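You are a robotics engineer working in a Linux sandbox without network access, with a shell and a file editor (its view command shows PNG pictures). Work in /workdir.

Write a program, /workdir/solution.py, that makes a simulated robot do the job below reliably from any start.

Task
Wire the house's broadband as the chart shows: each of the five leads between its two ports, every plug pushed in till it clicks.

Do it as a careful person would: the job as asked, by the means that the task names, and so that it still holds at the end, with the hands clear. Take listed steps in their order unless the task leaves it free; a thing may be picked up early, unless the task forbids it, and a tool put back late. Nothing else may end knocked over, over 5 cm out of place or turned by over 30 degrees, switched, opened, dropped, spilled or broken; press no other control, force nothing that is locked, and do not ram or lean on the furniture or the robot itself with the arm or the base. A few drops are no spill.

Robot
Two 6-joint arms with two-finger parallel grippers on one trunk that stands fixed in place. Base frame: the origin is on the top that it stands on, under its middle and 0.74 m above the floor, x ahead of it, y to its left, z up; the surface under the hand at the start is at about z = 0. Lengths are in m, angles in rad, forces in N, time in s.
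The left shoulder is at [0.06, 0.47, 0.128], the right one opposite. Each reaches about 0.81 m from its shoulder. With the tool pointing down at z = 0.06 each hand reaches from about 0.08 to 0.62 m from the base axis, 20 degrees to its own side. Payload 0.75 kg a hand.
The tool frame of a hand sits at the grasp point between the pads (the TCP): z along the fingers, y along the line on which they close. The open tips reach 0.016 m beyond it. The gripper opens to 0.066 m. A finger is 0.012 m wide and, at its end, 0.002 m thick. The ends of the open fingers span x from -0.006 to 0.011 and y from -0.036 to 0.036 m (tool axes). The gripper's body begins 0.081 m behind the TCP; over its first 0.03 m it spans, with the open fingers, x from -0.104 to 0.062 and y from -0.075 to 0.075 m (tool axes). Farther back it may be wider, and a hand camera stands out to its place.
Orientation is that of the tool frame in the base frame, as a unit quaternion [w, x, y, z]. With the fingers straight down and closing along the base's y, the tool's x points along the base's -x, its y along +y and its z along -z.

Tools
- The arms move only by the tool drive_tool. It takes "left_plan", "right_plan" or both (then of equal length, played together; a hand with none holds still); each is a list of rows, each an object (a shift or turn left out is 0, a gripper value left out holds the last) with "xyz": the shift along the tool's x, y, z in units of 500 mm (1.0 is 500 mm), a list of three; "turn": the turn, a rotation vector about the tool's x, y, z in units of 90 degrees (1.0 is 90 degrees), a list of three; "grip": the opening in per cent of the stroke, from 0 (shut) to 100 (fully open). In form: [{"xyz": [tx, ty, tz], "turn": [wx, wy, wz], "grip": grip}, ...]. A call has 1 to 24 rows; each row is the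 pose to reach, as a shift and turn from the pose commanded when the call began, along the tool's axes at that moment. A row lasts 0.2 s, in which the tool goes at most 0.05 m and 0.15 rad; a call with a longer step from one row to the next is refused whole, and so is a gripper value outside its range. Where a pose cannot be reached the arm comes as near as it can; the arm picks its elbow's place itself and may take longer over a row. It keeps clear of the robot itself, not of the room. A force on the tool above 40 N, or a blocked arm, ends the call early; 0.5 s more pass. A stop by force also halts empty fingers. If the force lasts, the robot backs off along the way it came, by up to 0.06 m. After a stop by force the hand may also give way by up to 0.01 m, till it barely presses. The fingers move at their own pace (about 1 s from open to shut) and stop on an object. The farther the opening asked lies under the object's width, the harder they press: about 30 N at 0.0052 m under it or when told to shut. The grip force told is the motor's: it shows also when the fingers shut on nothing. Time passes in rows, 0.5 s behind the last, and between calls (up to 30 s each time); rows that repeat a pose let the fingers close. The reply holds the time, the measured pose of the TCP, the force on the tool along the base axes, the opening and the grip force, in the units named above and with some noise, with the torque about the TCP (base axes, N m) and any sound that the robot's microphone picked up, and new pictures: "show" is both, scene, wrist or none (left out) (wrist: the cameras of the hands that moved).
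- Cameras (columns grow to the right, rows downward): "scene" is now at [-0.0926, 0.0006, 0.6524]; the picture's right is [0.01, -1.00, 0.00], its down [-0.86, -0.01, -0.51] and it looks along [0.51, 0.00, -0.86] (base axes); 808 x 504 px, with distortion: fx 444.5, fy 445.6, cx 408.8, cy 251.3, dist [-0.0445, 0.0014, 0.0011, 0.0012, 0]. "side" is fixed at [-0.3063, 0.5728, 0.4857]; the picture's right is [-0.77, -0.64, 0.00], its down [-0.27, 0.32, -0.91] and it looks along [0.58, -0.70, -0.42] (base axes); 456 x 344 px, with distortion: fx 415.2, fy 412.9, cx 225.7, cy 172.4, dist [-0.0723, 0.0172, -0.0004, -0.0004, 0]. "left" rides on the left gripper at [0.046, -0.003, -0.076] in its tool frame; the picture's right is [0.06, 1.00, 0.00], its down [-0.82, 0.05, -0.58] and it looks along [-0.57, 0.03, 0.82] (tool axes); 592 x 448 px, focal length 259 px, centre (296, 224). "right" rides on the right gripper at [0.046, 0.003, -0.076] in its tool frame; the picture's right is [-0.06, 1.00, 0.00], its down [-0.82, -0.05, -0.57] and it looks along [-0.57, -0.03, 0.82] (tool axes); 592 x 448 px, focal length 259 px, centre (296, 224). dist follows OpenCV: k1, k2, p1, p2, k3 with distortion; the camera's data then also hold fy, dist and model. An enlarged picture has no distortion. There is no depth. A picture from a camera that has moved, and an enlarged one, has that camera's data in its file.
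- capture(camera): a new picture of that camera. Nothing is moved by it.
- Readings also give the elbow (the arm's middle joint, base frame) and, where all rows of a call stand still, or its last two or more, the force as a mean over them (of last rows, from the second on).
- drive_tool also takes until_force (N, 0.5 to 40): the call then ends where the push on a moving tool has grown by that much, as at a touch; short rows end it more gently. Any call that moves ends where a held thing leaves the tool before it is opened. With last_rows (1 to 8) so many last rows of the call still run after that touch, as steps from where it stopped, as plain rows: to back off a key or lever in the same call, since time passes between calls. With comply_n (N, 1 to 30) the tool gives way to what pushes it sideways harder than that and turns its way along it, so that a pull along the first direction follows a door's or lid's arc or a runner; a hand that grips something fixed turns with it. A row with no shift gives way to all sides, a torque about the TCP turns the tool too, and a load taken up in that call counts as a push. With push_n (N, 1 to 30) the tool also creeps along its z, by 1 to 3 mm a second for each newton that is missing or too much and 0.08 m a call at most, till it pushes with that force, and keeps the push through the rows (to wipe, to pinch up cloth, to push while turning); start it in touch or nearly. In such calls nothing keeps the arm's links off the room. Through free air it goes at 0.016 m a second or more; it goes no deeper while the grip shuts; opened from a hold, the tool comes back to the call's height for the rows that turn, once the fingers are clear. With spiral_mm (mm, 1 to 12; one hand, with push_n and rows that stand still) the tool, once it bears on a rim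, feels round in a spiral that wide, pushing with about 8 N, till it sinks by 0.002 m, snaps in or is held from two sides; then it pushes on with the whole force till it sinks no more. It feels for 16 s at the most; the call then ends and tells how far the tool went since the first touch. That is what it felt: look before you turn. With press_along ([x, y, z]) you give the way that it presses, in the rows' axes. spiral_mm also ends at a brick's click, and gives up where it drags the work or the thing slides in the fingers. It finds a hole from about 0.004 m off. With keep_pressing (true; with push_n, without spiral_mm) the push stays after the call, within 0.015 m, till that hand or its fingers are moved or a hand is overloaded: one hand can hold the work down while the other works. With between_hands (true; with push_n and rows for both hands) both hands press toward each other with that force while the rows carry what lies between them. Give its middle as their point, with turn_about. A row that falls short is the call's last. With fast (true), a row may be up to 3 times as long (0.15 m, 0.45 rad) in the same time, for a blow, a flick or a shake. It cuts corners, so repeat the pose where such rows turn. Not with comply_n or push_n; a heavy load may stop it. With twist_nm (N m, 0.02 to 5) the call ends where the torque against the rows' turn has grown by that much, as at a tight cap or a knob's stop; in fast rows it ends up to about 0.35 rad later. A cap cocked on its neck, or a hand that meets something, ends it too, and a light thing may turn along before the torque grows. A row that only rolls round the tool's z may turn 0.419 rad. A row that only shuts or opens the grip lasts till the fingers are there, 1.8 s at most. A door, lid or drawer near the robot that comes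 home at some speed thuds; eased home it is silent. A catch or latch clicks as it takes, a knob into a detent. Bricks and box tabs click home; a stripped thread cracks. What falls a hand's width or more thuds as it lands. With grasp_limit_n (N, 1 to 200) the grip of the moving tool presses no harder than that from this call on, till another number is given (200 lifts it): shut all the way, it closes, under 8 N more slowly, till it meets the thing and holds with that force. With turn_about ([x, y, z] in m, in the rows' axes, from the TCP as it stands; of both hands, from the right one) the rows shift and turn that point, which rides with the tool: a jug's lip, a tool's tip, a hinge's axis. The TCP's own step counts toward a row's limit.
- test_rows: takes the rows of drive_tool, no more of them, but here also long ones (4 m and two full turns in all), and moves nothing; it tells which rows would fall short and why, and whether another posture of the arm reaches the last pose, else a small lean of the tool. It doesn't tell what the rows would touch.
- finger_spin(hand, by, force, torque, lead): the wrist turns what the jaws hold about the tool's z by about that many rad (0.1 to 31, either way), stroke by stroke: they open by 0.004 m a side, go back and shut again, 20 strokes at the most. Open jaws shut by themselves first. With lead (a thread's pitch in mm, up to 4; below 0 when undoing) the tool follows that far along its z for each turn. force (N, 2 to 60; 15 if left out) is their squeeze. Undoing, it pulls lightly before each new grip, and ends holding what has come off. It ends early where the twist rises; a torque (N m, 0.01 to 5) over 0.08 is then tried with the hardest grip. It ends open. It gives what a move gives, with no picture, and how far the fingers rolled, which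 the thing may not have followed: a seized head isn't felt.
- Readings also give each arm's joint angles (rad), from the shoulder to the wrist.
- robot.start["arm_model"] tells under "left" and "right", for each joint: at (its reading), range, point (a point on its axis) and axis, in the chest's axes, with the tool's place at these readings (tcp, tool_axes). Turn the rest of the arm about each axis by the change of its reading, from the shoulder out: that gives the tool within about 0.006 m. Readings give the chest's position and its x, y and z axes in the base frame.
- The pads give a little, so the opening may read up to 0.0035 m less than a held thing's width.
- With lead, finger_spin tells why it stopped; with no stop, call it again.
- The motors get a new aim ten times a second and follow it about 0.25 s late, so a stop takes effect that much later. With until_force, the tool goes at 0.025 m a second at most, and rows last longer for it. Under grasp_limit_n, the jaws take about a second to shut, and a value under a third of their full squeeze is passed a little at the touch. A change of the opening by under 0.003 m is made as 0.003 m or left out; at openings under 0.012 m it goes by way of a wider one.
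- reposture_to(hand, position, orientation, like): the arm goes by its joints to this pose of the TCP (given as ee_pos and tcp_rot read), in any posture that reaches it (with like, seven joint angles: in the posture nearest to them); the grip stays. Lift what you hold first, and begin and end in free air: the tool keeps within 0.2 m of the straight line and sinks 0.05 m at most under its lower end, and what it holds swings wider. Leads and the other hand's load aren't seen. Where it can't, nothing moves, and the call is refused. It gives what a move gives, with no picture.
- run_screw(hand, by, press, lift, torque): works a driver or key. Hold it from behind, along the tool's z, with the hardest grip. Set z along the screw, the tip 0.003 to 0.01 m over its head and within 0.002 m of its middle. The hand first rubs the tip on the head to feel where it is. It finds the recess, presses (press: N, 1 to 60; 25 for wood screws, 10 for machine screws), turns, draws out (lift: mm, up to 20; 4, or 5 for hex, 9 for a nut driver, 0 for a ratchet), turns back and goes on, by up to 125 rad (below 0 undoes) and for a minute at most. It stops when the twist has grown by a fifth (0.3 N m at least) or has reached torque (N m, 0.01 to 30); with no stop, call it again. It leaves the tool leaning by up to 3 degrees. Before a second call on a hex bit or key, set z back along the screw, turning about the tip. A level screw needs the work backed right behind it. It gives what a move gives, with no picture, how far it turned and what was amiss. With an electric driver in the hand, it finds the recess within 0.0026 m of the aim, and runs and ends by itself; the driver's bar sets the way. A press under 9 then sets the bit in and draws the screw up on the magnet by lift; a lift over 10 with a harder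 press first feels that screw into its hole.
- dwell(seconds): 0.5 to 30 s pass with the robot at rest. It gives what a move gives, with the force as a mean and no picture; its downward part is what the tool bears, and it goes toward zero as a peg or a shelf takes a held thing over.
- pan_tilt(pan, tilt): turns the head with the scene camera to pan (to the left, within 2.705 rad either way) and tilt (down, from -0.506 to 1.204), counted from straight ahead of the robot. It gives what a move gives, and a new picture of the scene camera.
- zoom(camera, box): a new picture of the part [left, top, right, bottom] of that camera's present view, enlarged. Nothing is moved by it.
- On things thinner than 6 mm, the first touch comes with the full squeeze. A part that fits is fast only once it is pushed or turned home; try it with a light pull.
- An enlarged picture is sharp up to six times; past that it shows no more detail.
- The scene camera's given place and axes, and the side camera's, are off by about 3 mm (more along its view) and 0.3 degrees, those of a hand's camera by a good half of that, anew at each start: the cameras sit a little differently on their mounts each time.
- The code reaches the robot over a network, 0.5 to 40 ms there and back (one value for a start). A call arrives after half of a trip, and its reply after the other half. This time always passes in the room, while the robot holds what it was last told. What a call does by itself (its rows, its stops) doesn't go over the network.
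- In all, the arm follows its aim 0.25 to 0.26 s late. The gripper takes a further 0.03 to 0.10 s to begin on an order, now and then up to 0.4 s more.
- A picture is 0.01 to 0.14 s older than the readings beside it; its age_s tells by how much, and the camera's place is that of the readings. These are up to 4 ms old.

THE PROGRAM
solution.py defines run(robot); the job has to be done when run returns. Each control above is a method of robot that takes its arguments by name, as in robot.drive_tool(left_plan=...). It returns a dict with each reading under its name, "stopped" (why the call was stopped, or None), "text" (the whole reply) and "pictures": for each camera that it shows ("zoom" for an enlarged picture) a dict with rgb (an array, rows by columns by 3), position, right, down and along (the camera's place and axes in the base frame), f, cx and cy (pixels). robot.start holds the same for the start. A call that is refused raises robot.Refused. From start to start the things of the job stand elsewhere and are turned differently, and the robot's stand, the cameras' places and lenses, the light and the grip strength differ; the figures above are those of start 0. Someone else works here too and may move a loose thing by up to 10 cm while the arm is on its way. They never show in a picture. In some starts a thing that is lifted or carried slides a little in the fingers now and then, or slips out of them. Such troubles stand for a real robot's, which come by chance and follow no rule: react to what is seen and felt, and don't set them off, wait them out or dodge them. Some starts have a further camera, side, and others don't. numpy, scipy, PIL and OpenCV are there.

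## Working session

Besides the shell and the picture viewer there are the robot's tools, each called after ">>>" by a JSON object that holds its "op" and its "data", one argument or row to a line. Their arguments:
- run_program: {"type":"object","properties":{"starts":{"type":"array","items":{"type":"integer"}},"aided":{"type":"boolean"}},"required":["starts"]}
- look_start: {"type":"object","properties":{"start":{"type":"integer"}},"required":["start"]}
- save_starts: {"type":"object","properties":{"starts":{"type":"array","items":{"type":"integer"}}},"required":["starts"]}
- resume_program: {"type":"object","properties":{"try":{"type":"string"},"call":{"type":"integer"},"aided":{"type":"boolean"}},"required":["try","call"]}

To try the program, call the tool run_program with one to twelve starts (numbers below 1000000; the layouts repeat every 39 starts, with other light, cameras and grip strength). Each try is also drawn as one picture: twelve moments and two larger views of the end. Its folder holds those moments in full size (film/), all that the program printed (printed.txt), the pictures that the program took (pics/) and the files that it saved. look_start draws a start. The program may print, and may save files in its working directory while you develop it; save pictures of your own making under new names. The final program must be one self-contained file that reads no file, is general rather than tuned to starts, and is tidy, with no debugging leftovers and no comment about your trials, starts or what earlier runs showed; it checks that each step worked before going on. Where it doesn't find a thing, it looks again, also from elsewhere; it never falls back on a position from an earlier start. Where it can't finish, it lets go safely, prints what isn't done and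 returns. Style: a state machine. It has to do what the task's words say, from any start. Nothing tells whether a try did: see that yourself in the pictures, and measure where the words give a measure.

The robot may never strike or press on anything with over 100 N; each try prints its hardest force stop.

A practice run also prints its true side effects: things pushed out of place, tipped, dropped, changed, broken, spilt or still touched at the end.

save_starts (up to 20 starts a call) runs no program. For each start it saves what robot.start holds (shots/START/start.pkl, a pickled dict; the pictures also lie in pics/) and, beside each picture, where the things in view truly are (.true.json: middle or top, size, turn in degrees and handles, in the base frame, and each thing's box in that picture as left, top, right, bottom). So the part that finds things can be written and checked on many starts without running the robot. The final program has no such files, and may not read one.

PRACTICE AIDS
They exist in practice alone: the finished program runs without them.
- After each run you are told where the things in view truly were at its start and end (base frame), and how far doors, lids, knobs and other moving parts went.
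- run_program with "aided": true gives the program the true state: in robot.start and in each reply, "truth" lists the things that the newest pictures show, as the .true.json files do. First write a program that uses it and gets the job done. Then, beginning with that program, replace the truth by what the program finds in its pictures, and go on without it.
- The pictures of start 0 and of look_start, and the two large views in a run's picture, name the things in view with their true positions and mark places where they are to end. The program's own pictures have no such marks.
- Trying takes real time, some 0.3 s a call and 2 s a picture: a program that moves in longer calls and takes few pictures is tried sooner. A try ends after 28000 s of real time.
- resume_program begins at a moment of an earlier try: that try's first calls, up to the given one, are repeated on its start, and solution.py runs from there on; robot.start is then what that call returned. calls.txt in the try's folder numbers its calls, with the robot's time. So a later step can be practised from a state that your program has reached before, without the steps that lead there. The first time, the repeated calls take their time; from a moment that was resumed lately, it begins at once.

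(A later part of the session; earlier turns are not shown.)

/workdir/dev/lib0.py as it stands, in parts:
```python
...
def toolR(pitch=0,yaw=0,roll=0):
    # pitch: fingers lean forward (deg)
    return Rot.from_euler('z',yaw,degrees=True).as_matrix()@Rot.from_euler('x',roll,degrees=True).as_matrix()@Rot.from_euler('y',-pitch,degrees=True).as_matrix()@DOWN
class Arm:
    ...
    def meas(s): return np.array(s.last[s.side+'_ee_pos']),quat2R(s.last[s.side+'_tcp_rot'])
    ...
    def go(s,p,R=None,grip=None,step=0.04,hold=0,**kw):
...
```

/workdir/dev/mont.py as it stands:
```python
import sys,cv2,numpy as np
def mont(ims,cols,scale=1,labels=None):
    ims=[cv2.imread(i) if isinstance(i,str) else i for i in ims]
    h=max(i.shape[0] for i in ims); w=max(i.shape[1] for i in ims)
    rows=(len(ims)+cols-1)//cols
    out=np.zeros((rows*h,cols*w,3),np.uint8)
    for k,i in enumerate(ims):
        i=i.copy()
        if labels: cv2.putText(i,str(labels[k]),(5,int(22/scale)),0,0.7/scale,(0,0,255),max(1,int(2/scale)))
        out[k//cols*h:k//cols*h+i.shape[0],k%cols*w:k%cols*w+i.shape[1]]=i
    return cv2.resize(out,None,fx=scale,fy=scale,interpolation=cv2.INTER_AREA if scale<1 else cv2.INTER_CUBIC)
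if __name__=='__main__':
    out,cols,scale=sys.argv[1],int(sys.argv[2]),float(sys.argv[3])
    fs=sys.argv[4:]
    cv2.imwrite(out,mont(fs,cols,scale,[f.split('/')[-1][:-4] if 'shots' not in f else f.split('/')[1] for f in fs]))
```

```bash
cd /workdir; ls -R runs/003_start0 | head -80; cat runs/003_start0/calls.txt; head -c 5000 runs/003_start0/printed.txt | tail -c 2500
```

```text
runs/003_start0:
calls.txt
film
film.png
pics
printed.txt
solution.py

runs/003_start0/film:
00_0s.png
01_4s.png
02_5s.png
03_5s.png
04_7s.png
05_8s.png
06_10s.png
07_12s.png
08_13s.png
09_13s.png
10_16s.png
11_16s.png

runs/003_start0/pics:
000_left.json
000_left.png
000_right.json
000_right.png
000_scene.json
000_scene.png
000_side.json
000_side.png
003_scene.json
003_scene.png
004_scene.json
004_scene.png
005_zoom.json
005_zoom.png
006_zoom.json
006_zoom.png
007_zoom.json
007_zoom.png
008_right.json
008_right.png
008_scene.json
008_scene.png
009_right.json
009_right.png
009_scene.json
009_scene.png
010_zoom.json
010_zoom.png
011_right.json
011_right.png
011_scene.json
011_scene.png
012_zoom.json
012_zoom.png
013_right.json
013_right.png
013_scene.json
013_scene.png
014_zoom.json
014_zoom.png
015_right.json
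015_right.png
015_scene.json
015_scene.png
016_right.json
016_right.png
016_scene.json
016_scene.png
017_zoom.json
017_zoom.png
1 2.2 s drive_tool
2 3.5 s drive_tool
3 3.5 s capture
4 4.7 s pan_tilt
5 4.8 s zoom
6 4.8 s zoom
7 4.8 s zoom
8 7.2 s drive_tool
9 8.1 s drive_tool
10 8.2 s zoom
11 9.7 s drive_tool
12 9.8 s zoom
13 11.5 s drive_tool
14 11.6 s zoom
15 12.8 s drive_tool
16 15.6 s drive_tool
17 15.6 s zoom
 -1.6 -0.6] rot [-0.46 -0.11  0.23] F [2.7, -1.9, 2.6] w 0.066 None t 2.2
time_s: 2.2
left_ee_pos: [0.2495, 0.3584, 0.2494]
left_tcp_rot: [0.001, -0.002, 1.0, -0.004]
left_wrist_force: [2.7, -1.9, 2.6]
left_wrist_torque: [0.06, 0.02, 0.01]
left_gripper_width: 0.066
left_grip_force: 0.1
left_joint angles: [0.527, -0.461, 0.0, 1.946, 0.007, 1.653, 0.531]
left_elbow: [-0.009, 0.5101, 0.423]
right_ee_pos: [0.341, -0.241, 0.2605]
right_tcp_rot: [-0.005, -0.002, 1.0, -0.005]
right_wrist_force: [1.4, -0.1, 0.6]
right_wrist_torque: [0.01, 0.08, 0.06]
right_gripper_width: 0.066
right_grip_force: 0.1
right_joint angles: [0.684, 0.026, 0.0, 1.433, -0.002, 1.698, 0.681]
right_elbow: [0.1119, -0.4272, 0.4259]
left joints allow a turn about the tool's z of: [3.491, -2.443]
chest position: [0.0001, 0.0, 0.128]
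chest axes: [[1.0, 0.0, 0.0], [0.0, 1.0, 0.0], [0.0, 0.0, 1.0]]
head pan, tilt: [0.009, 1.035]
right go [ 0.25 -0.36  0.25] err [ 1.3  0.7 -0.2] rot [ 0.34 -0.23  0.11] F [2.7, 1.7, 2.1] w 0.066 None t 3.5
taken
time_s: 4.7
left_ee_pos: [0.2491, 0.3585, 0.249]
left_tcp_rot: [-0.001, -0.002, 1.0, -0.006]
left_wrist_force: [3.0, -0.8, 2.8]
left_wrist_torque: [0.09, 0.03, 0.03]
left_gripper_width: 0.066
left_grip_force: 0.0
left_joint angles: [0.524, -0.463, 0.0, 1.948, 0.01, 1.653, 0.527]
left_elbow: [-0.01, 0.5099, 0.4228]
right_ee_pos: [0.2506, -0.3598, 0.2492]
right_tcp_rot: [0.0, -0.001, 1.0, 0.003]
right_wrist_force: [2.9, 2.1, 1.1]
right_wrist_torque: [0.05, -0.11, -0.03]
right_gripper_width: 0.066
right_grip_force: 0.0
right_joint angles: [0.52, -0.459, 0.0, 1.944, 0.003, 1.653, 0.517]
right_elbow: [-0.0088, -0.509, 0.4231]
chest position: [0.0001, 0.0, 0.128]
chest axes: [[1.0, 0.0, 0.0], [0.0, 1.0, 0.0], [0.0, 0.0, 1.0]]
head pan, tilt: [0.002, 0.799]
2.22 times; it has an f, cx and cy of its own {'position': array([-7.930e-02,  1.000e-04,  6.699e-01]), 'right': array([ 0.0015, -1.    ,  0.    ]), 'down': array([-0.7166, -0.0011, -0.6974]), 'along': array([ 0.6974,  0.001 , -0.7166]), 'f': 988.8, 'cx': 333.5, 'cy': 234.0, 'age_s': 0.041} (507, 808, 3)
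right go [ 0.37 -0.07  0.1 ] err [-2.3 -1.5  0.6] rot [-0.11 -0.11  0.  ] F [-4.7, -5.6, -1.4] w 0.066 None t 7.2
right go [ 0.37  -0.037  0.04 ] err [-1.8 -4.9  0.9] rot [-0.46  0.23  0.11] F [-3.2, -5.3, 0.6] w 0.066 None t 8.1
2.96 times; it has an f, cx and cy of its own {'position': array([ 0.322 , -0.0373,  0.1183]), 'right': array([ 0.0581,  0.9982, -0.0084]), 'down': array([ 0.8183, -0.0429,  0.5732]), 
```

View /workdir/runs/003_start0/film.png

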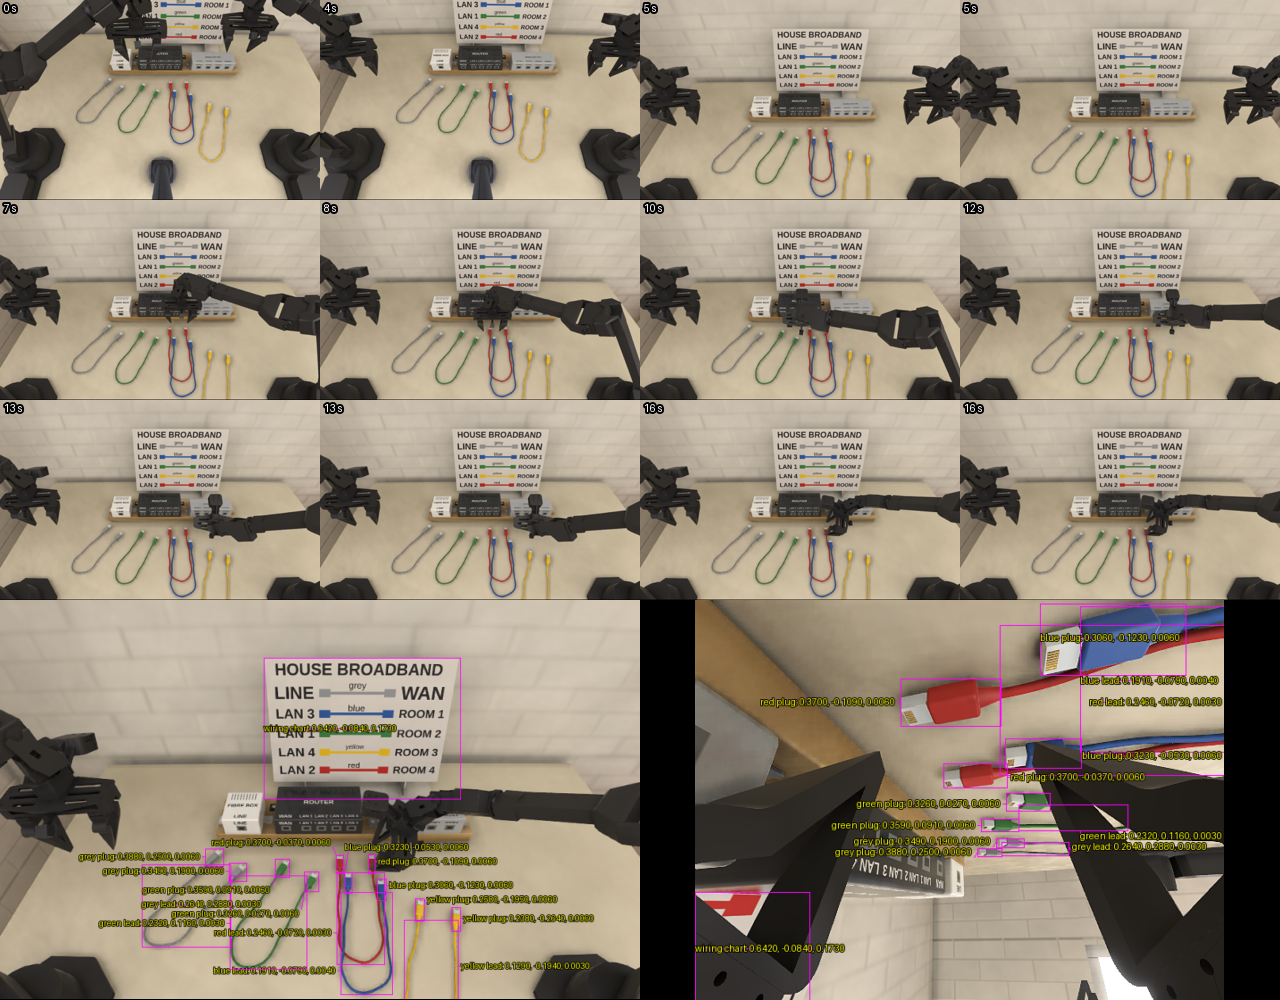

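```bash
cd /workdir; P=runs/003_start0/pics; python3 dev/mont.py dev/v/a.png 2 1 $P/004_scene.png $P/005_zoom.png $P/006_zoom.png $P/007_zoom.png; python3 dev/mont.py dev/v/b.png 3 1 $P/008_right.png $P/009_right.png $P/010_zoom.png $P/011_right.png $P/012_zoom.png $P/013_right.png $P/014_zoom.png $P/015_right.png $P/017_zoom.png
```

```text
(no output)
```

View /workdir/dev/v/a.png

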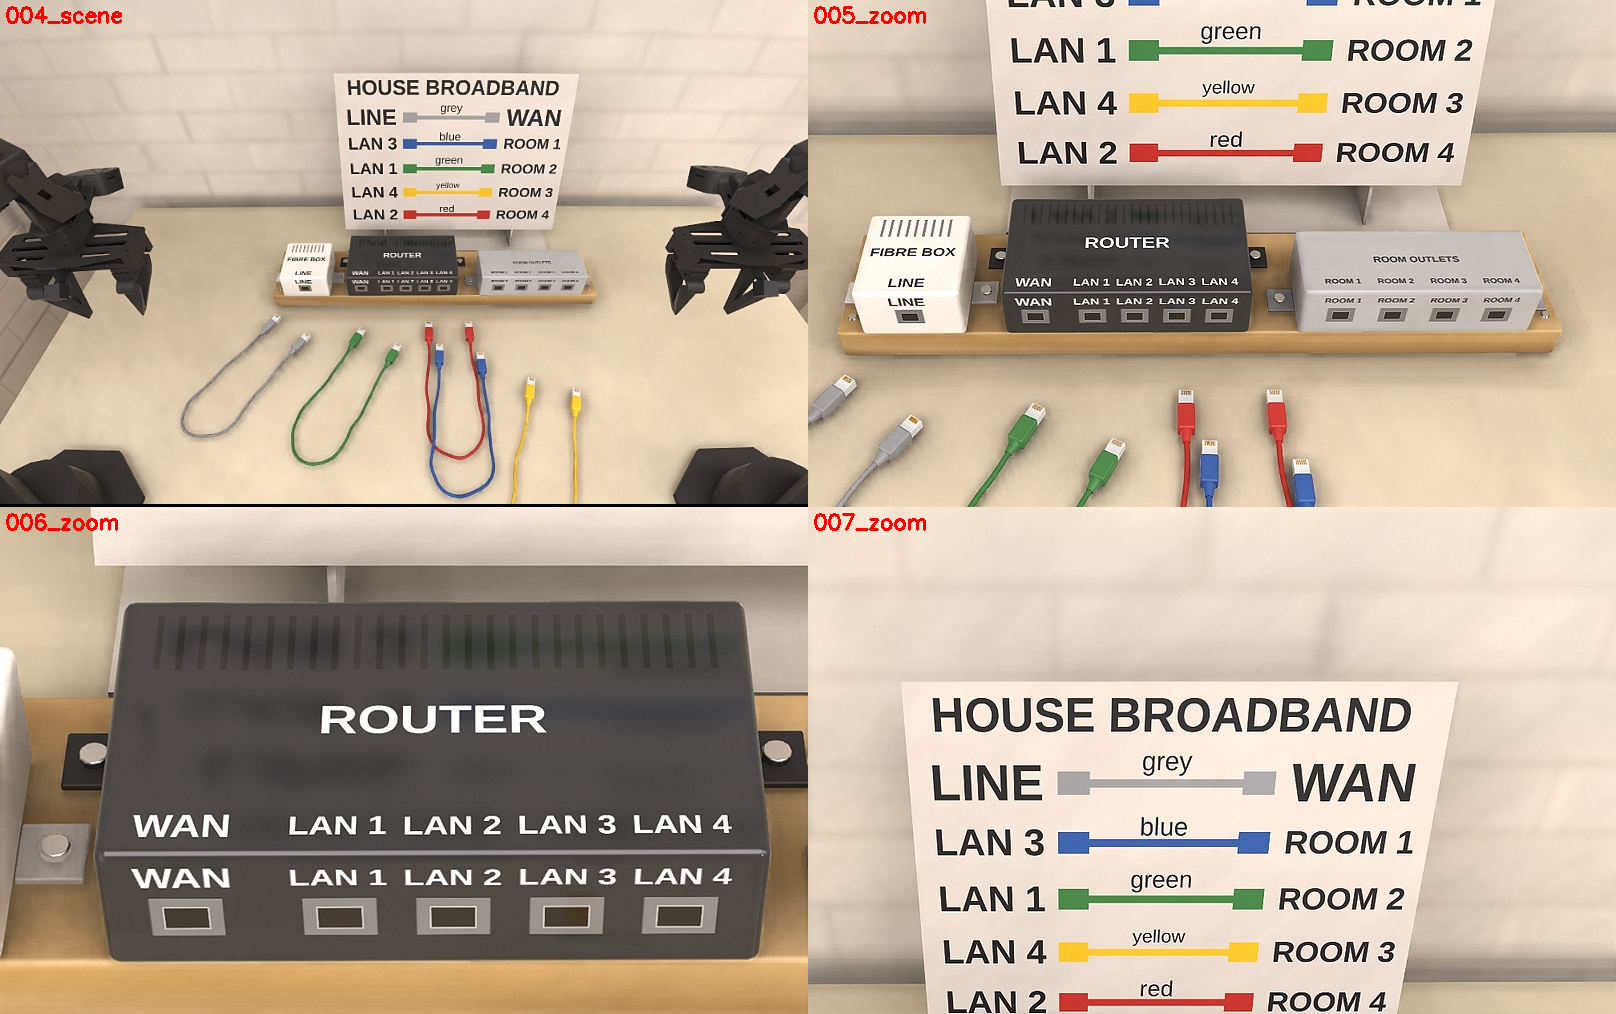

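View /workdir/dev/v/b.png

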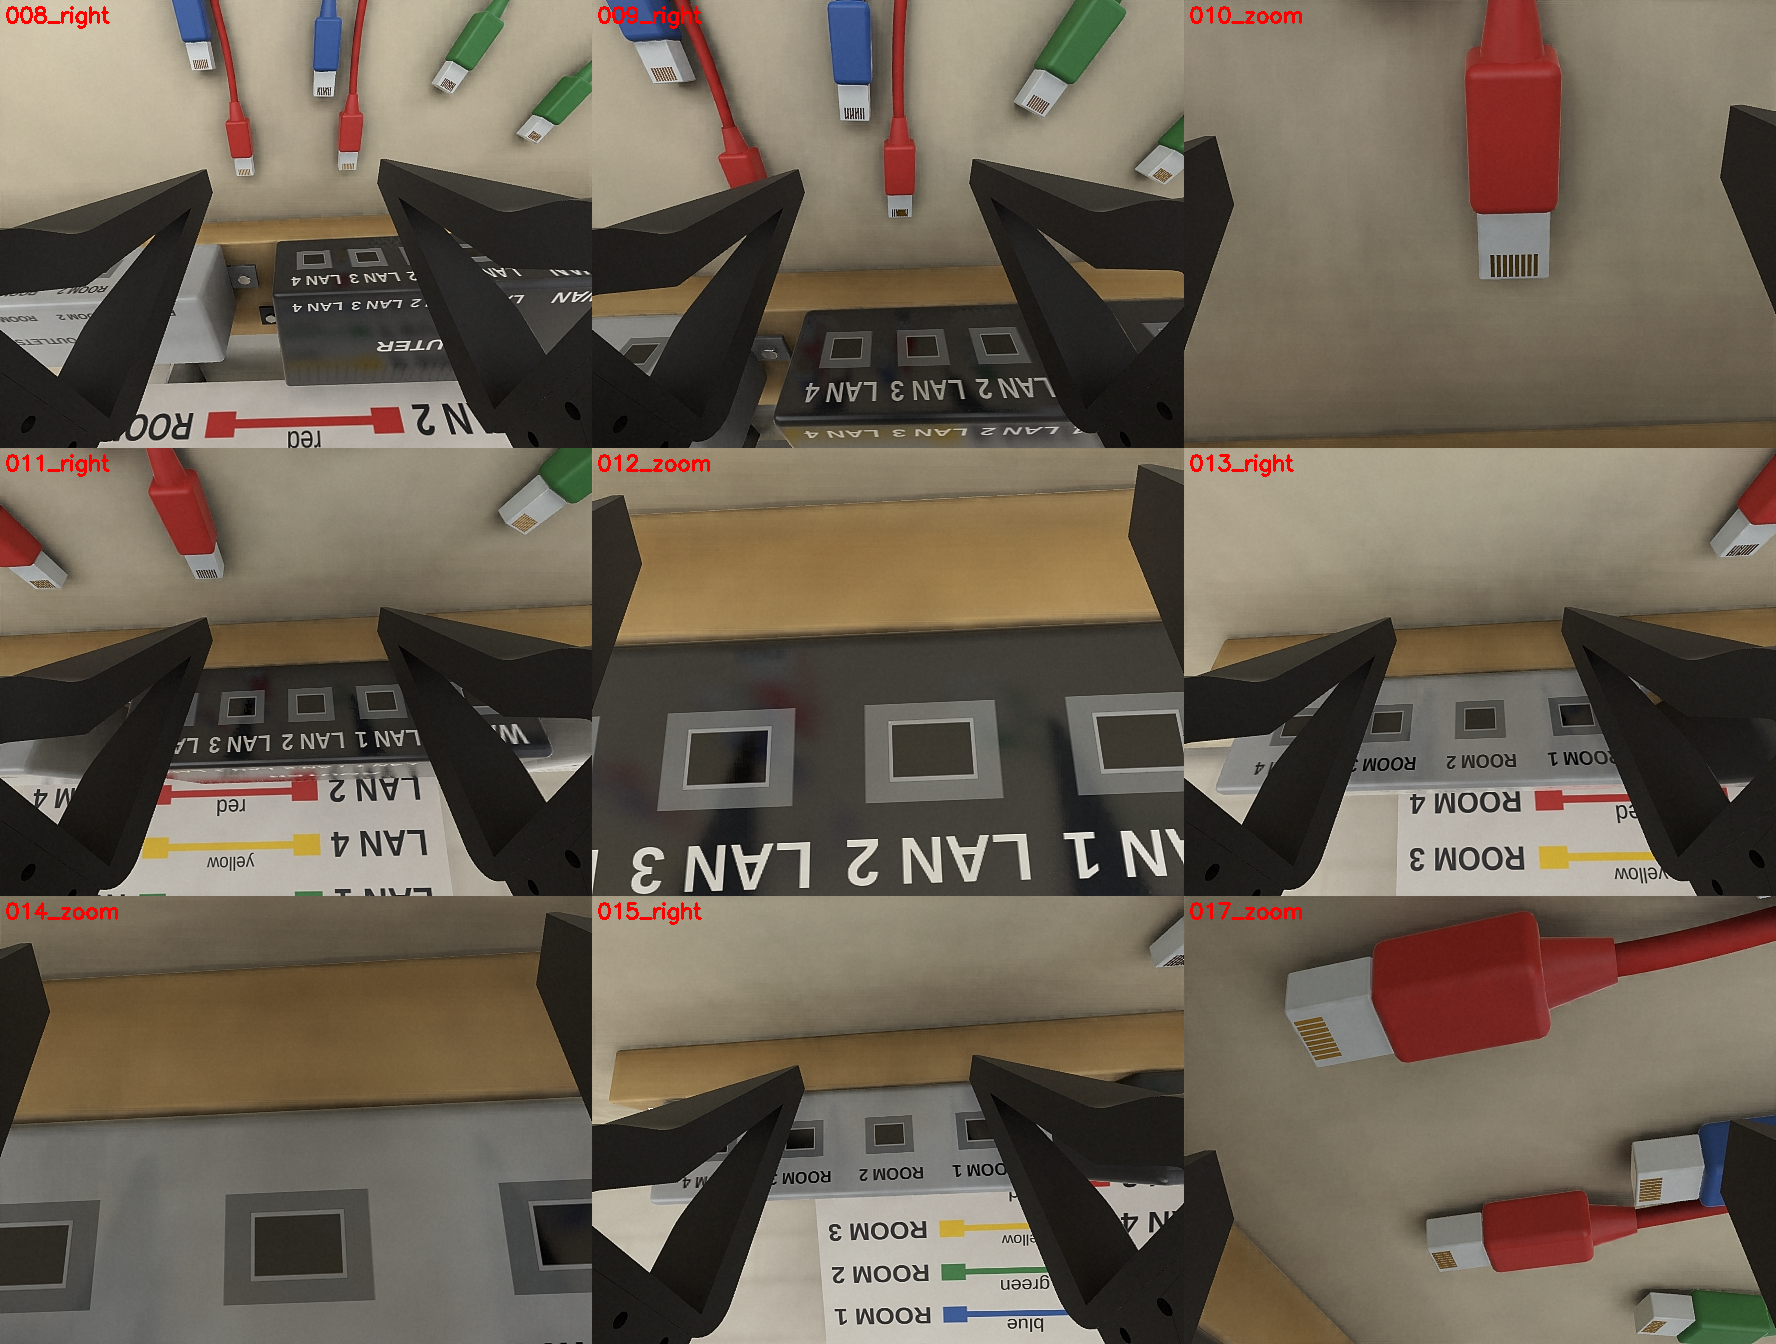

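```bash
cd /workdir; cat > dev/cam.py <<'E'
import json,cv2,numpy as np
def load(p):
    d=json.load(open(p+'.json')); d['rgb']=cv2.imread(p+'.png')[...,::-1].copy()
    for k in('position','right','down','along'): d[k]=np.array(d[k])
    return d
def ray(d,u,v):
    r=d['along']+d['right']*(u-d['cx'])/d['f']+d['down']*(v-d['cy'])/d.get('fy',d['f'])
    return r/np.linalg.norm(r)
def onplane(d,u,v,ax,val):
    r=ray(d,u,v); return d['position']+r*(val-d['position'][ax])/r[ax]
def tri(obs):
    A=np.zeros((3,3));b=np.zeros(3)
    for d,u,v in obs:
        r=ray(d,u,v);M=np.eye(3)-np.outer(r,r);A+=M;b+=M@d['position']
    return np.linalg.solve(A,b)
E
cd dev; python3 -c "
from cam import *
np.set_printoptions(precision=4,suppress=True)
P='../runs/003_start0/pics/'
s=load(P+'006_zoom');s2=load(P+'005_zoom');z=load(P+'012_zoom');a=load(P+'009_right');b=load(P+'008_right')
print(tri([(s,453,410),(z,341,302)]), tri([(s,453,410),(a,405,344)]), tri([(s,680,409),(b,314,259)]))
X=0.453
for u in (187,340,453,566,680): print(onplane(s,u,410,0,X))
for u in (910,1035,1092,1135,1177,1219,1340,1392,1444,1496): print(onplane(s2,u-808,316,0,X))
print('frame',onplane(s,416,391,0,X),onplane(s,490,427,0,X))
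print('hole',onplane(s,430,398,0,X),onplane(s,476,420,0,X))
print('router',onplane(s,96,345,0,X),onplane(s,768,345,0,X),onplane(s,110,452,0,X),onplane(s,757,450,0,X))
print('board',onplane(s2,32,353,2,0),onplane(s2,750,351,2,0))
print('chart',onplane(s2,195,185,0,0.6),onplane(s2,655,185,0,0.6))
print('rtop',onplane(s,128,95,2,0.066),onplane(s,745,95,2,0.066))
"
```

```text
[0.4242 0.0063 0.0585] [0.4293 0.0045 0.055 ] [ 0.423  -0.0621  0.0644]
[0.453  0.0905 0.0233]
[0.453  0.0424 0.0234]
[0.453  0.0068 0.0235]
[ 0.453  -0.0287  0.0235]
[ 0.453  -0.0645  0.0236]
[0.453  0.1963 0.0234]
[0.453  0.0907 0.0236]
[0.453  0.0426 0.0237]
[0.453  0.0063 0.0237]
[ 0.453  -0.0291  0.0238]
[ 0.453  -0.0645  0.0239]
[ 0.453  -0.1666  0.024 ]
[ 0.453  -0.2104  0.0241]
[ 0.453  -0.2542  0.0242]
[ 0.453  -0.298   0.0243]
frame [0.453  0.0183 0.0327] [ 0.453  -0.0048  0.0151]
hole [0.453  0.014  0.0293] [ 0.453  -0.0004  0.0185]
router [0.453  0.1159 0.0545] [ 0.453  -0.0897  0.0548] [0.453  0.1167 0.0022] [ 0.453  -0.0902  0.0036]
board [0.4317 0.256  0.    ] [ 0.4348 -0.3523  0.    ]
chart [0.6    0.1309 0.0376] [ 0.6    -0.3001  0.0382]
rtop [0.5515 0.1141 0.066 ] [ 0.5518 -0.0887  0.066 ]
```

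```bash
cd /workdir; cat dev/lib0.py > solution.py; cat >> solution.py <<'E'
def run(robot):
    L=Arm(robot,'left'); R=Arm(robot,'right')
    L.go([0.25,0.36,0.25],toolR(0))
    def zoomat(p,half=67):
        c=robot.capture(camera='scene')['pictures']['scene']
        d=np.array(p)-c['position']; z=d@c['along']
        u=c['cx']+c['f']*(d@c['right'])/z; v=c['cy']+c['f']*(d@c['down'])/z
        robot.zoom(camera='scene',box=[u-half,v-half*.62,u+half,v+half*.62])
    # finger side view
    R.go([0.2,-0.15,0.25],toolR(40,90),grip=21,hold=3)
    zoomat([0.2,-0.15,0.25]); zoomat([0.2,-0.19,0.29],200)
    robot.capture(camera='right')
    robot.zoom(camera='right',box=[222,130,370,242])
    R.go([0.258,-0.195,0.08],toolR(30,-16),grip=50,hold=2,show='wrist')
    R.go([0.258,-0.195,0.04],toolR(30,-16),grip=50,hold=2,show='wrist')
    robot.zoom(camera='right',box=[222,130,370,242])
    R.go([0.258,-0.195,0.01],toolR(30,-16),step=0.003,until_force=5,show='wrist')
    robot.zoom(camera='right',box=[222,130,370,242])
    print(R.last['text'])
    R.p,_=R.meas()
    R.go(R.p+[0,0,0.001],grip=0,hold=6,show='wrist')
    robot.zoom(camera='right',box=[222,130,370,242])
    R.go([0.30,-0.195,0.08],toolR(30,0),show='both')
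    robot.zoom(camera='right',box=[222,130,370,242])
    R.go([0.37,-0.21,0.05],toolR(30,0),show='both')
    robot.zoom(camera='right',box=[222,130,370,242])
    R.go([0.39,-0.21,0.05],toolR(30,0),show='both')
    robot.zoom(camera='right',box=[222,130,370,242])
    print(R.last['text'])
E
```

```text
(no output)
```

>>> {"op": "run_program", "data": {
  "starts": [0]
}}

```text
start 0: the program ran to its end; ended at 20 s after 21 calls; force stops 0; side effects: nb yellow lead a is still touched; picture: runs/004_start0/film.png
truly, at the start (base frame, m): grey lead middle [0.264, 0.288, 0.003]; grey plug middle [0.388, 0.25, 0.006], turned -123.0 degrees; grey plug middle [0.349, 0.19, 0.006], turned -123.0 degrees; blue lead middle [0.191, -0.079, 0.004]; blue plug middle [0.323, -0.053, 0.006], turned -94.0 degrees; blue plug middle [0.306, -0.123, 0.006], turned -90.0 degrees; green lead middle [0.232, 0.116, 0.003]; green plug middle [0.359, 0.091, 0.006], turned -117.0 degrees; green plug middle [0.326, 0.027, 0.006], turned -117.0 degrees; yellow lead middle [0.129, -0.194, 0.003]; yellow plug middle [0.258, -0.195, 0.006], turned -106.0 degrees; yellow plug middle [0.238, -0.264, 0.006], turned -107.0 degrees; red lead middle [0.246, -0.072, 0.003]; red plug middle [0.37, -0.037, 0.006], turned -91.0 degrees; red plug middle [0.37, -0.109, 0.006], turned -91.0 degrees; wiring chart middle [0.642, -0.084, 0.173], turned -90.0 degrees
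truly, at the end (base frame, m): grey lead middle [0.264, 0.288, 0.003]; grey plug middle [0.388, 0.25, 0.006], turned -123.0 degrees; grey plug middle [0.349, 0.19, 0.006], turned -123.0 degrees; blue lead middle [0.191, -0.079, 0.004]; blue plug middle [0.323, -0.053, 0.006], turned -94.0 degrees; blue plug middle [0.306, -0.123, 0.006], turned -90.0 degrees; green lead middle [0.232, 0.116, 0.003]; green plug middle [0.359, 0.091, 0.006], turned -117.0 degrees; green plug middle [0.326, 0.027, 0.006], turned -117.0 degrees; yellow lead middle [0.226, -0.193, 0.011]; yellow plug middle [0.383, -0.216, 0.037], turned -91.0 degrees; yellow plug middle [0.264, -0.296, 0.006], turned -124.0 degrees; red lead middle [0.246, -0.072, 0.003]; red plug middle [0.37, -0.037, 0.006], turned -91.0 degrees; red plug middle [0.37, -0.109, 0.006], turned -91.0 degrees; wiring chart middle [0.642, -0.084, 0.173], turned -90.0 degrees
 [ 0.28 -0.72 -0.08] F [-1.1, -0.8, 1.4] w 0.0333 stopped in row 11 (right hand): the force on the tool changed by as much as was asked; the commanded pose now lies on the row's line, as far along as the tool got t 14.6
time_s: 14.6
left_ee_pos: [0.2495, 0.359, 0.2488]
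left_tcp_rot: [0.0, 0.0, 1.0, -0.006]
left_wrist_force: [0.5, -0.7, 1.9]
left_wrist_torque: [0.07, 0.1, 0.04]
left_gripper_width: 0.066
left_grip_force: 0.1
left_joint angles: [0.52, -0.463, 0.0, 1.948, 0.012, 1.651, 0.52]
left_elbow: [-0.01, 0.5101, 0.423]
right_ee_pos: [0.2607, -0.1937, 0.0191]
right_tcp_rot: [0.262, 0.136, 0.955, -0.033]
right_wrist_force: [-1.1, -0.8, 1.4]
right_wrist_torque: [0.01, 0.04, 0.09]
right_gripper_width: 0.0333
right_grip_force: 0.4
right_joint angles: [1.244, 0.194, 0.0, 2.201, -0.733, 0.86, 2.047]
right_elbow: [0.097, -0.3597, 0.4109]
right joints allow a turn about the tool's z of: [0.873, -5.061]
chest position: [0.0001, 0.0, 0.128]
chest axes: [[1.0, 0.0, 0.0], [0.0, 1.0, 0.0], [0.0, 0.0, 1.0]]
head pan, tilt: [0.009, 1.035]
stopped in row 11 (right hand): the force on the tool changed by as much as was asked; the commanded pose now lies on the row's line, as far along as the tool got
right go [ 0.2607 -0.1937  0.0201] err [-0.7  0.1 -1.2] rot [ 0.04 -0.43  0.08] F [1.1, 2.2, -0.9] w 0.0129 None t 16.6
right go [ 0.3   -0.195  0.08 ] err [-3.2 -7.2 -8.1] rot [-1.19  0.2  -0.44] F [-0.1, 1.2, -2.0] w 0.0129 None t 17.8
right go [ 0.37 -0.21  0.05] err [-5.8 -4.2  0.1] rot [-0.26 -0.13 -0.78] F [-2.5, -2.4, 0.8] w 0.0129 None t 18.8
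right go [ 0.39 -0.21  0.05] err [-5.5 -4.2  0.1] rot [-0.35 -0.27 -0.45] F [-2.1, -3.3, 0.4] w 0.0129 None t 19.6
time_s: 19.6
left_ee_pos: [0.2495, 0.359, 0.2487]
left_tcp_rot: [0.0, 0.0, 1.0, -0.006]
left_wrist_force: [0.1, -1.4, 0.8]
left_wrist_torque: [0.07, 0.1, 0.07]
left_gripper_width: 0.066
left_grip_force: 0.2
left_joint angles: [0.52, -0.463, 0.0, 1.948, 0.012, 1.651, 0.52]
left_elbow: [-0.01, 0.5101, 0.423]
right_ee_pos: [0.3845, -0.2142, 0.0501]
right_tcp_rot: [0.261, 0.003, 0.965, -0.004]
right_wrist_force: [-2.1, -3.3, 0.4]
right_wrist_torque: [-0.16, 0.03, -0.05]
right_gripper_width: 0.0129
right_grip_force: 29.5
right_joint angles: [0.855, 0.171, 0.0, 2.089, -0.695, 0.646, 1.374]
right_elbow: [0.1319, -0.3869, 0.4142]
right joints allow a turn about the tool's z of: [1.571, -4.363]
chest position: [0.0001, 0.0, 0.128]
chest axes: [[1.0, 0.0, 0.0], [0.0, 1.0, 0.0], [0.0, 0.0, 1.0]]
head pan, tilt: [0.009, 1.035]
```

```bash
cd /workdir; P=runs/004_start0/pics; cut -c1-200 runs/004_start0/printed.txt | grep go; ls $P/*.png | xargs -n1 basename | tr '\n' ' '; python3 dev/mont.py dev/v/a.png 2 1 $P/004_zoom.png $P/006_zoom.png $P/008_zoom.png $P/020_scene.png; python3 dev/mont.py dev/v/b.png 3 1 $P/010_right.png $P/011_zoom.png $P/013_zoom.png $P/015_zoom.png $P/016_right.png $P/017_zoom.png $P/019_zoom.png $P/020_right.png $P/021_zoom.png
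```

```text
left go [0.25 0.36 0.25] err [-0.6 -1.1 -1.2] rot [-0.46  0.    0.11] F [2.9, -2.3, 2.9] w 0.066 None t 2.2
right go [ 0.2  -0.15  0.25] err [ 1.8  0.2 -1.9] rot [-0.39 -0.02 -0.18] F [2.4, 2.4, 2.7] w 0.0144 None t 6.2
right go [ 0.258 -0.195  0.08 ] err [-0.2  0.5  2.1] rot [ 0.18 -0.23  0.11] F [-0.9, -3.6, -0.7] w 0.0333 None t 10.3
right go [ 0.258 -0.195  0.04 ] err [0.7 0.3 4.6] rot [ 0.38 -0.26 -0.19] F [-0.7, -0.6, 1.5] w 0.0333 None t 11.7
right go [ 0.258 -0.195  0.01 ] err [2.7 1.3 9.1] rot [ 0.28 -0.72 -0.08] F [-1.1, -0.8, 1.4] w 0.0333 stopped in row 11 (right hand): the force on the tool changed by as much as was asked; the comman
stopped in row 11 (right hand): the force on the tool changed by as much as was asked; the commanded pose now lies on the row's line, as far along as the tool got
right go [ 0.2607 -0.1937  0.0201] err [-0.7  0.1 -1.2] rot [ 0.04 -0.43  0.08] F [1.1, 2.2, -0.9] w 0.0129 None t 16.6
right go [ 0.3   -0.195  0.08 ] err [-3.2 -7.2 -8.1] rot [-1.19  0.2  -0.44] F [-0.1, 1.2, -2.0] w 0.0129 None t 17.8
right go [ 0.37 -0.21  0.05] err [-5.8 -4.2  0.1] rot [-0.26 -0.13 -0.78] F [-2.5, -2.4, 0.8] w 0.0129 None t 18.8
right go [ 0.39 -0.21  0.05] err [-5.5 -4.2  0.1] rot [-0.35 -0.27 -0.45] F [-2.1, -3.3, 0.4] w 0.0129 None t 19.6
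000_left.png 000_right.png 000_scene.png 000_side.png 004_scene.png 005_zoom.png 006_scene.png 007_zoom.png 008_right.png 009_zoom.png 010_right.png 011_right.png 013_zoom.png 014_right.png 015_zoom.png 016_right.png 017_zoom.png 018_right.png 018_scene.png 019_zoom.png 020_right.png 020_scene.png 021_zoom.png 022_right.png 022_scene.png 023_zoom.png [ WARN:0@0.008] global loadsave.cpp:275 findDecoder imread_('runs/004_start0/pics/004_zoom.png'): can't open/read file: check file path/integrity
[ WARN:0@0.008] global loadsave.cpp:275 findDecoder imread_('runs/004_start0/pics/006_zoom.png'): can't open/read file: check file path/integrity
[ WARN:0@0.008] global loadsave.cpp:275 findDecoder imread_('runs/004_start0/pics/008_zoom.png'): can't open/read file: check file path/integrity
Traceback (most recent call last):
  File "/workdir/dev/mont.py", line 15, in <module>
    cv2.imwrite(out,mont(fs,cols,scale,[f.split('/')[-1][:-4] if 'shots' not in f else f.split('/')[1] for f in fs]))
                    ~~~~^^^^^^^^^^^^^^^^^^^^^^^^^^^^^^^^^^^^^^^^^^^^^^^^^^^^^^^^^^^^^^^^^^^^^^^^^^^^^^^^^^^^^^^^^^^^
  File "/workdir/dev/mont.py", line 4, in mont
    h=max(i.shape[0] for i in ims); w=max(i.shape[1] for i in ims)
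  File "/workdir/dev/mont.py", line 4, in <genexpr>
    h=max(i.shape[0] for i in ims); w=max(i.shape[1] for i in ims)
          ^^^^^^^
AttributeError: 'NoneType' object has no attribute 'shape'
[ WARN:0@0.011] global loadsave.cpp:275 findDecoder imread_('runs/004_start0/pics/011_zoom.png'): can't open/read file: check file path/integrity
Traceback (most recent call last):
  File "/workdir/dev/mont.py", line 15, in <module>
    cv2.imwrite(out,mont(fs,cols,scale,[f.split('/')[-1][:-4] if 'shots' not in f else f.split('/')[1] for f in fs]))
                    ~~~~^^^^^^^^^^^^^^^^^^^^^^^^^^^^^^^^^^^^^^^^^^^^^^^^^^^^^^^^^^^^^^^^^^^^^^^^^^^^^^^^^^^^^^^^^^^^
  File "/workdir/dev/mont.py", line 4, in mont
    h=max(i.shape[0] for i in ims); w=max(i.shape[1] for i in ims)
  File "/workdir/dev/mont.py", line 4, in <genexpr>
    h=max(i.shape[0] for i in ims); w=max(i.shape[1] for i in ims)
          ^^^^^^^
AttributeError: 'NoneType' object has no attribute 'shape'
```

View /workdir/dev/v/a.png

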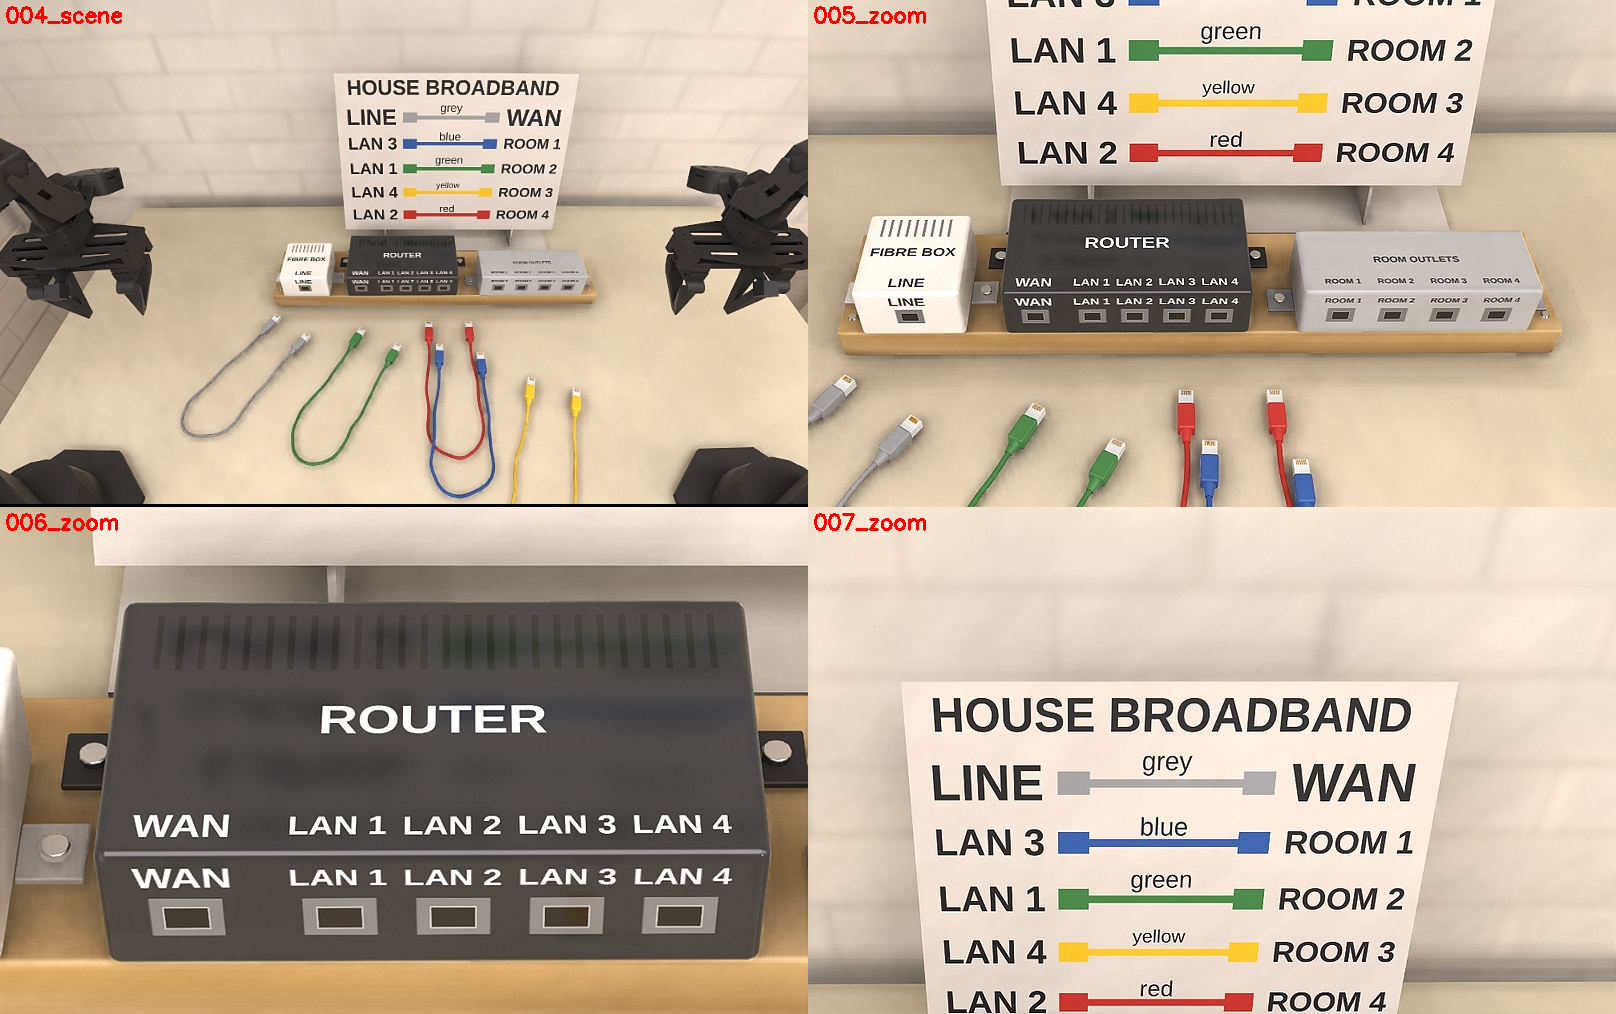

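View /workdir/dev/v/b.png

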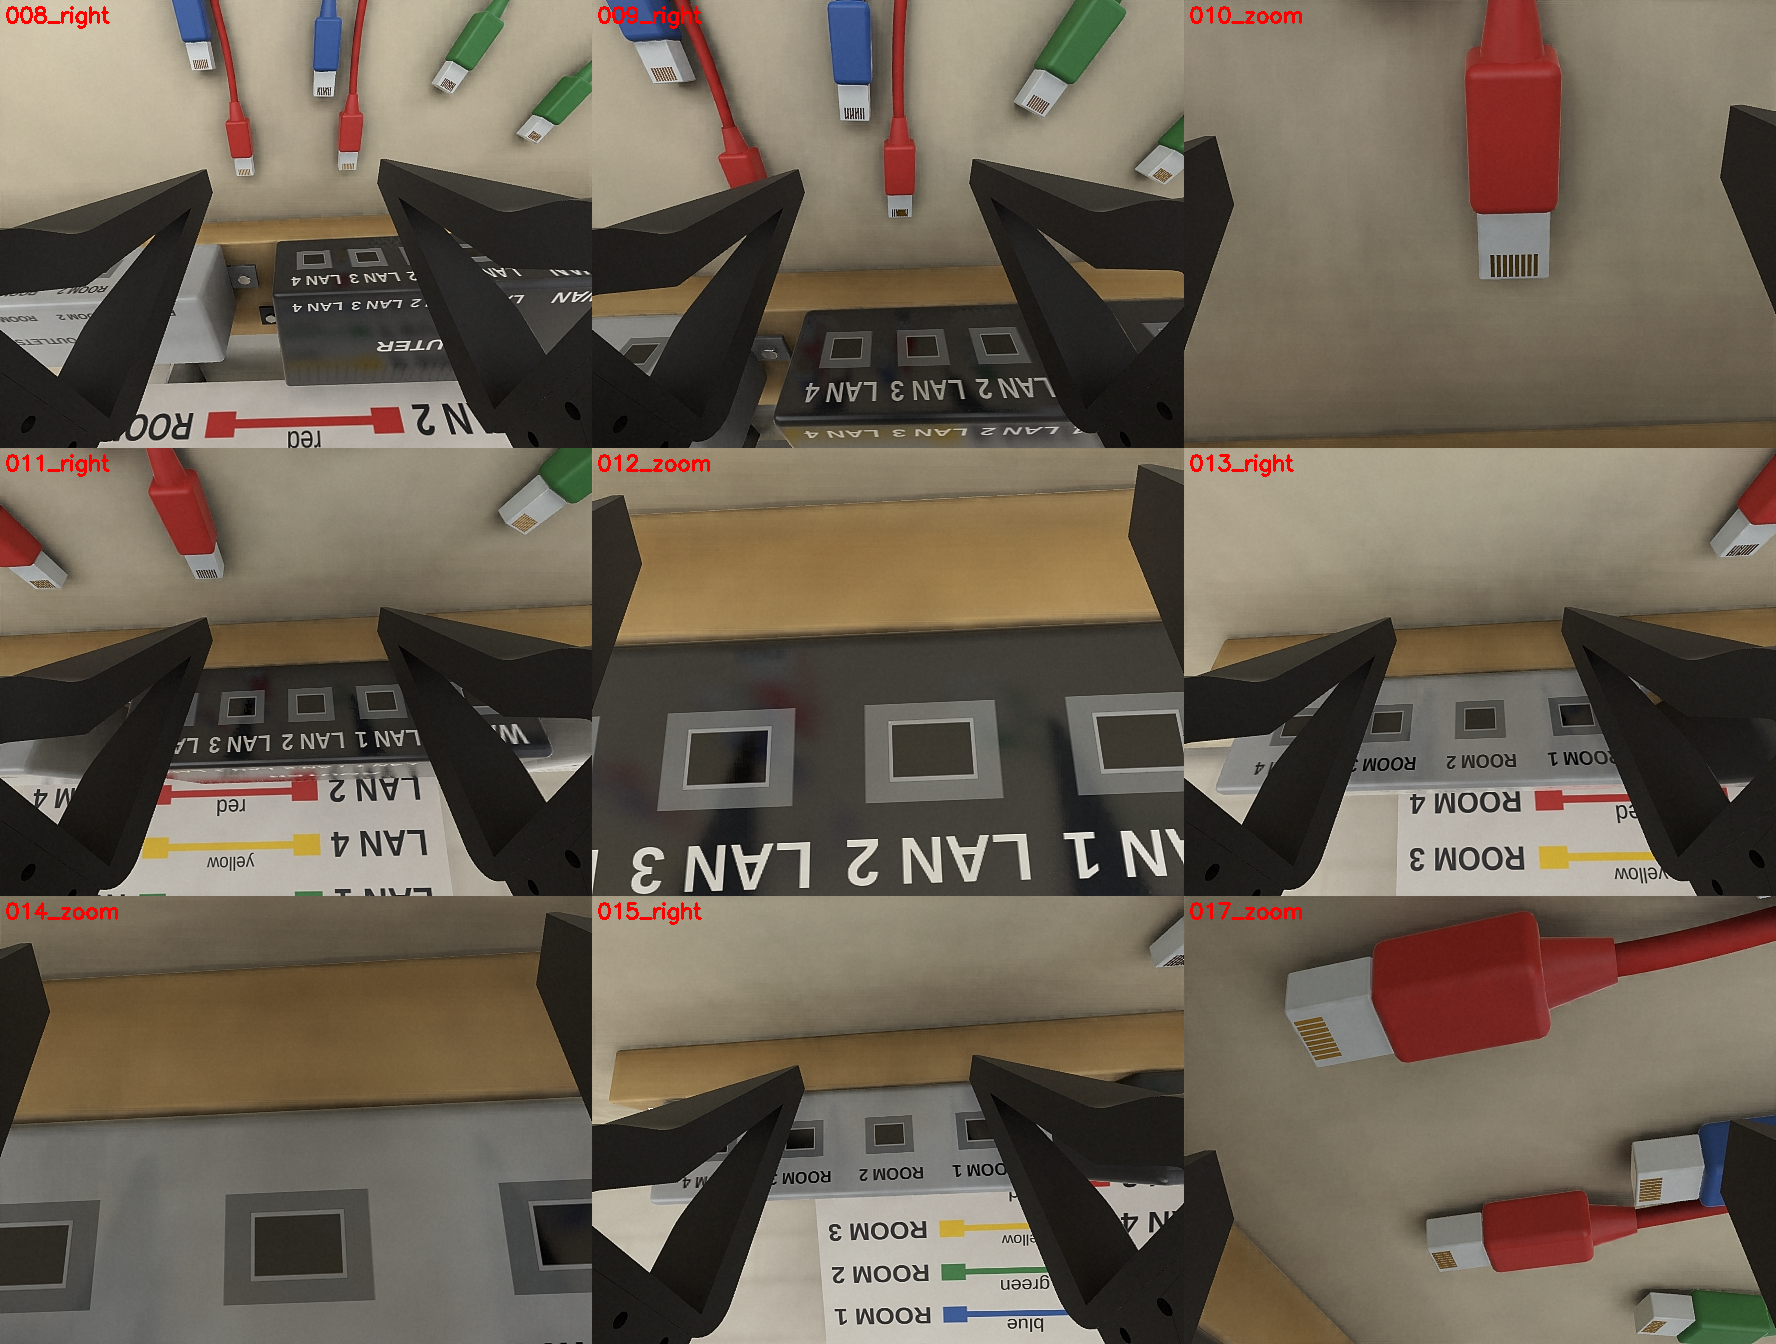

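```bash
cd /workdir; P=runs/004_start0/pics; rm dev/v/*; python3 dev/mont.py dev/v/a.png 2 0.8 $P/005_zoom.png $P/007_zoom.png $P/018_scene.png $P/022_scene.png; python3 dev/mont.py dev/v/b.png 3 0.9 $P/009_zoom.png $P/011_right.png $P/015_zoom.png $P/017_zoom.png $P/022_right.png $P/023_zoom.png
```

```text
(no output)
```

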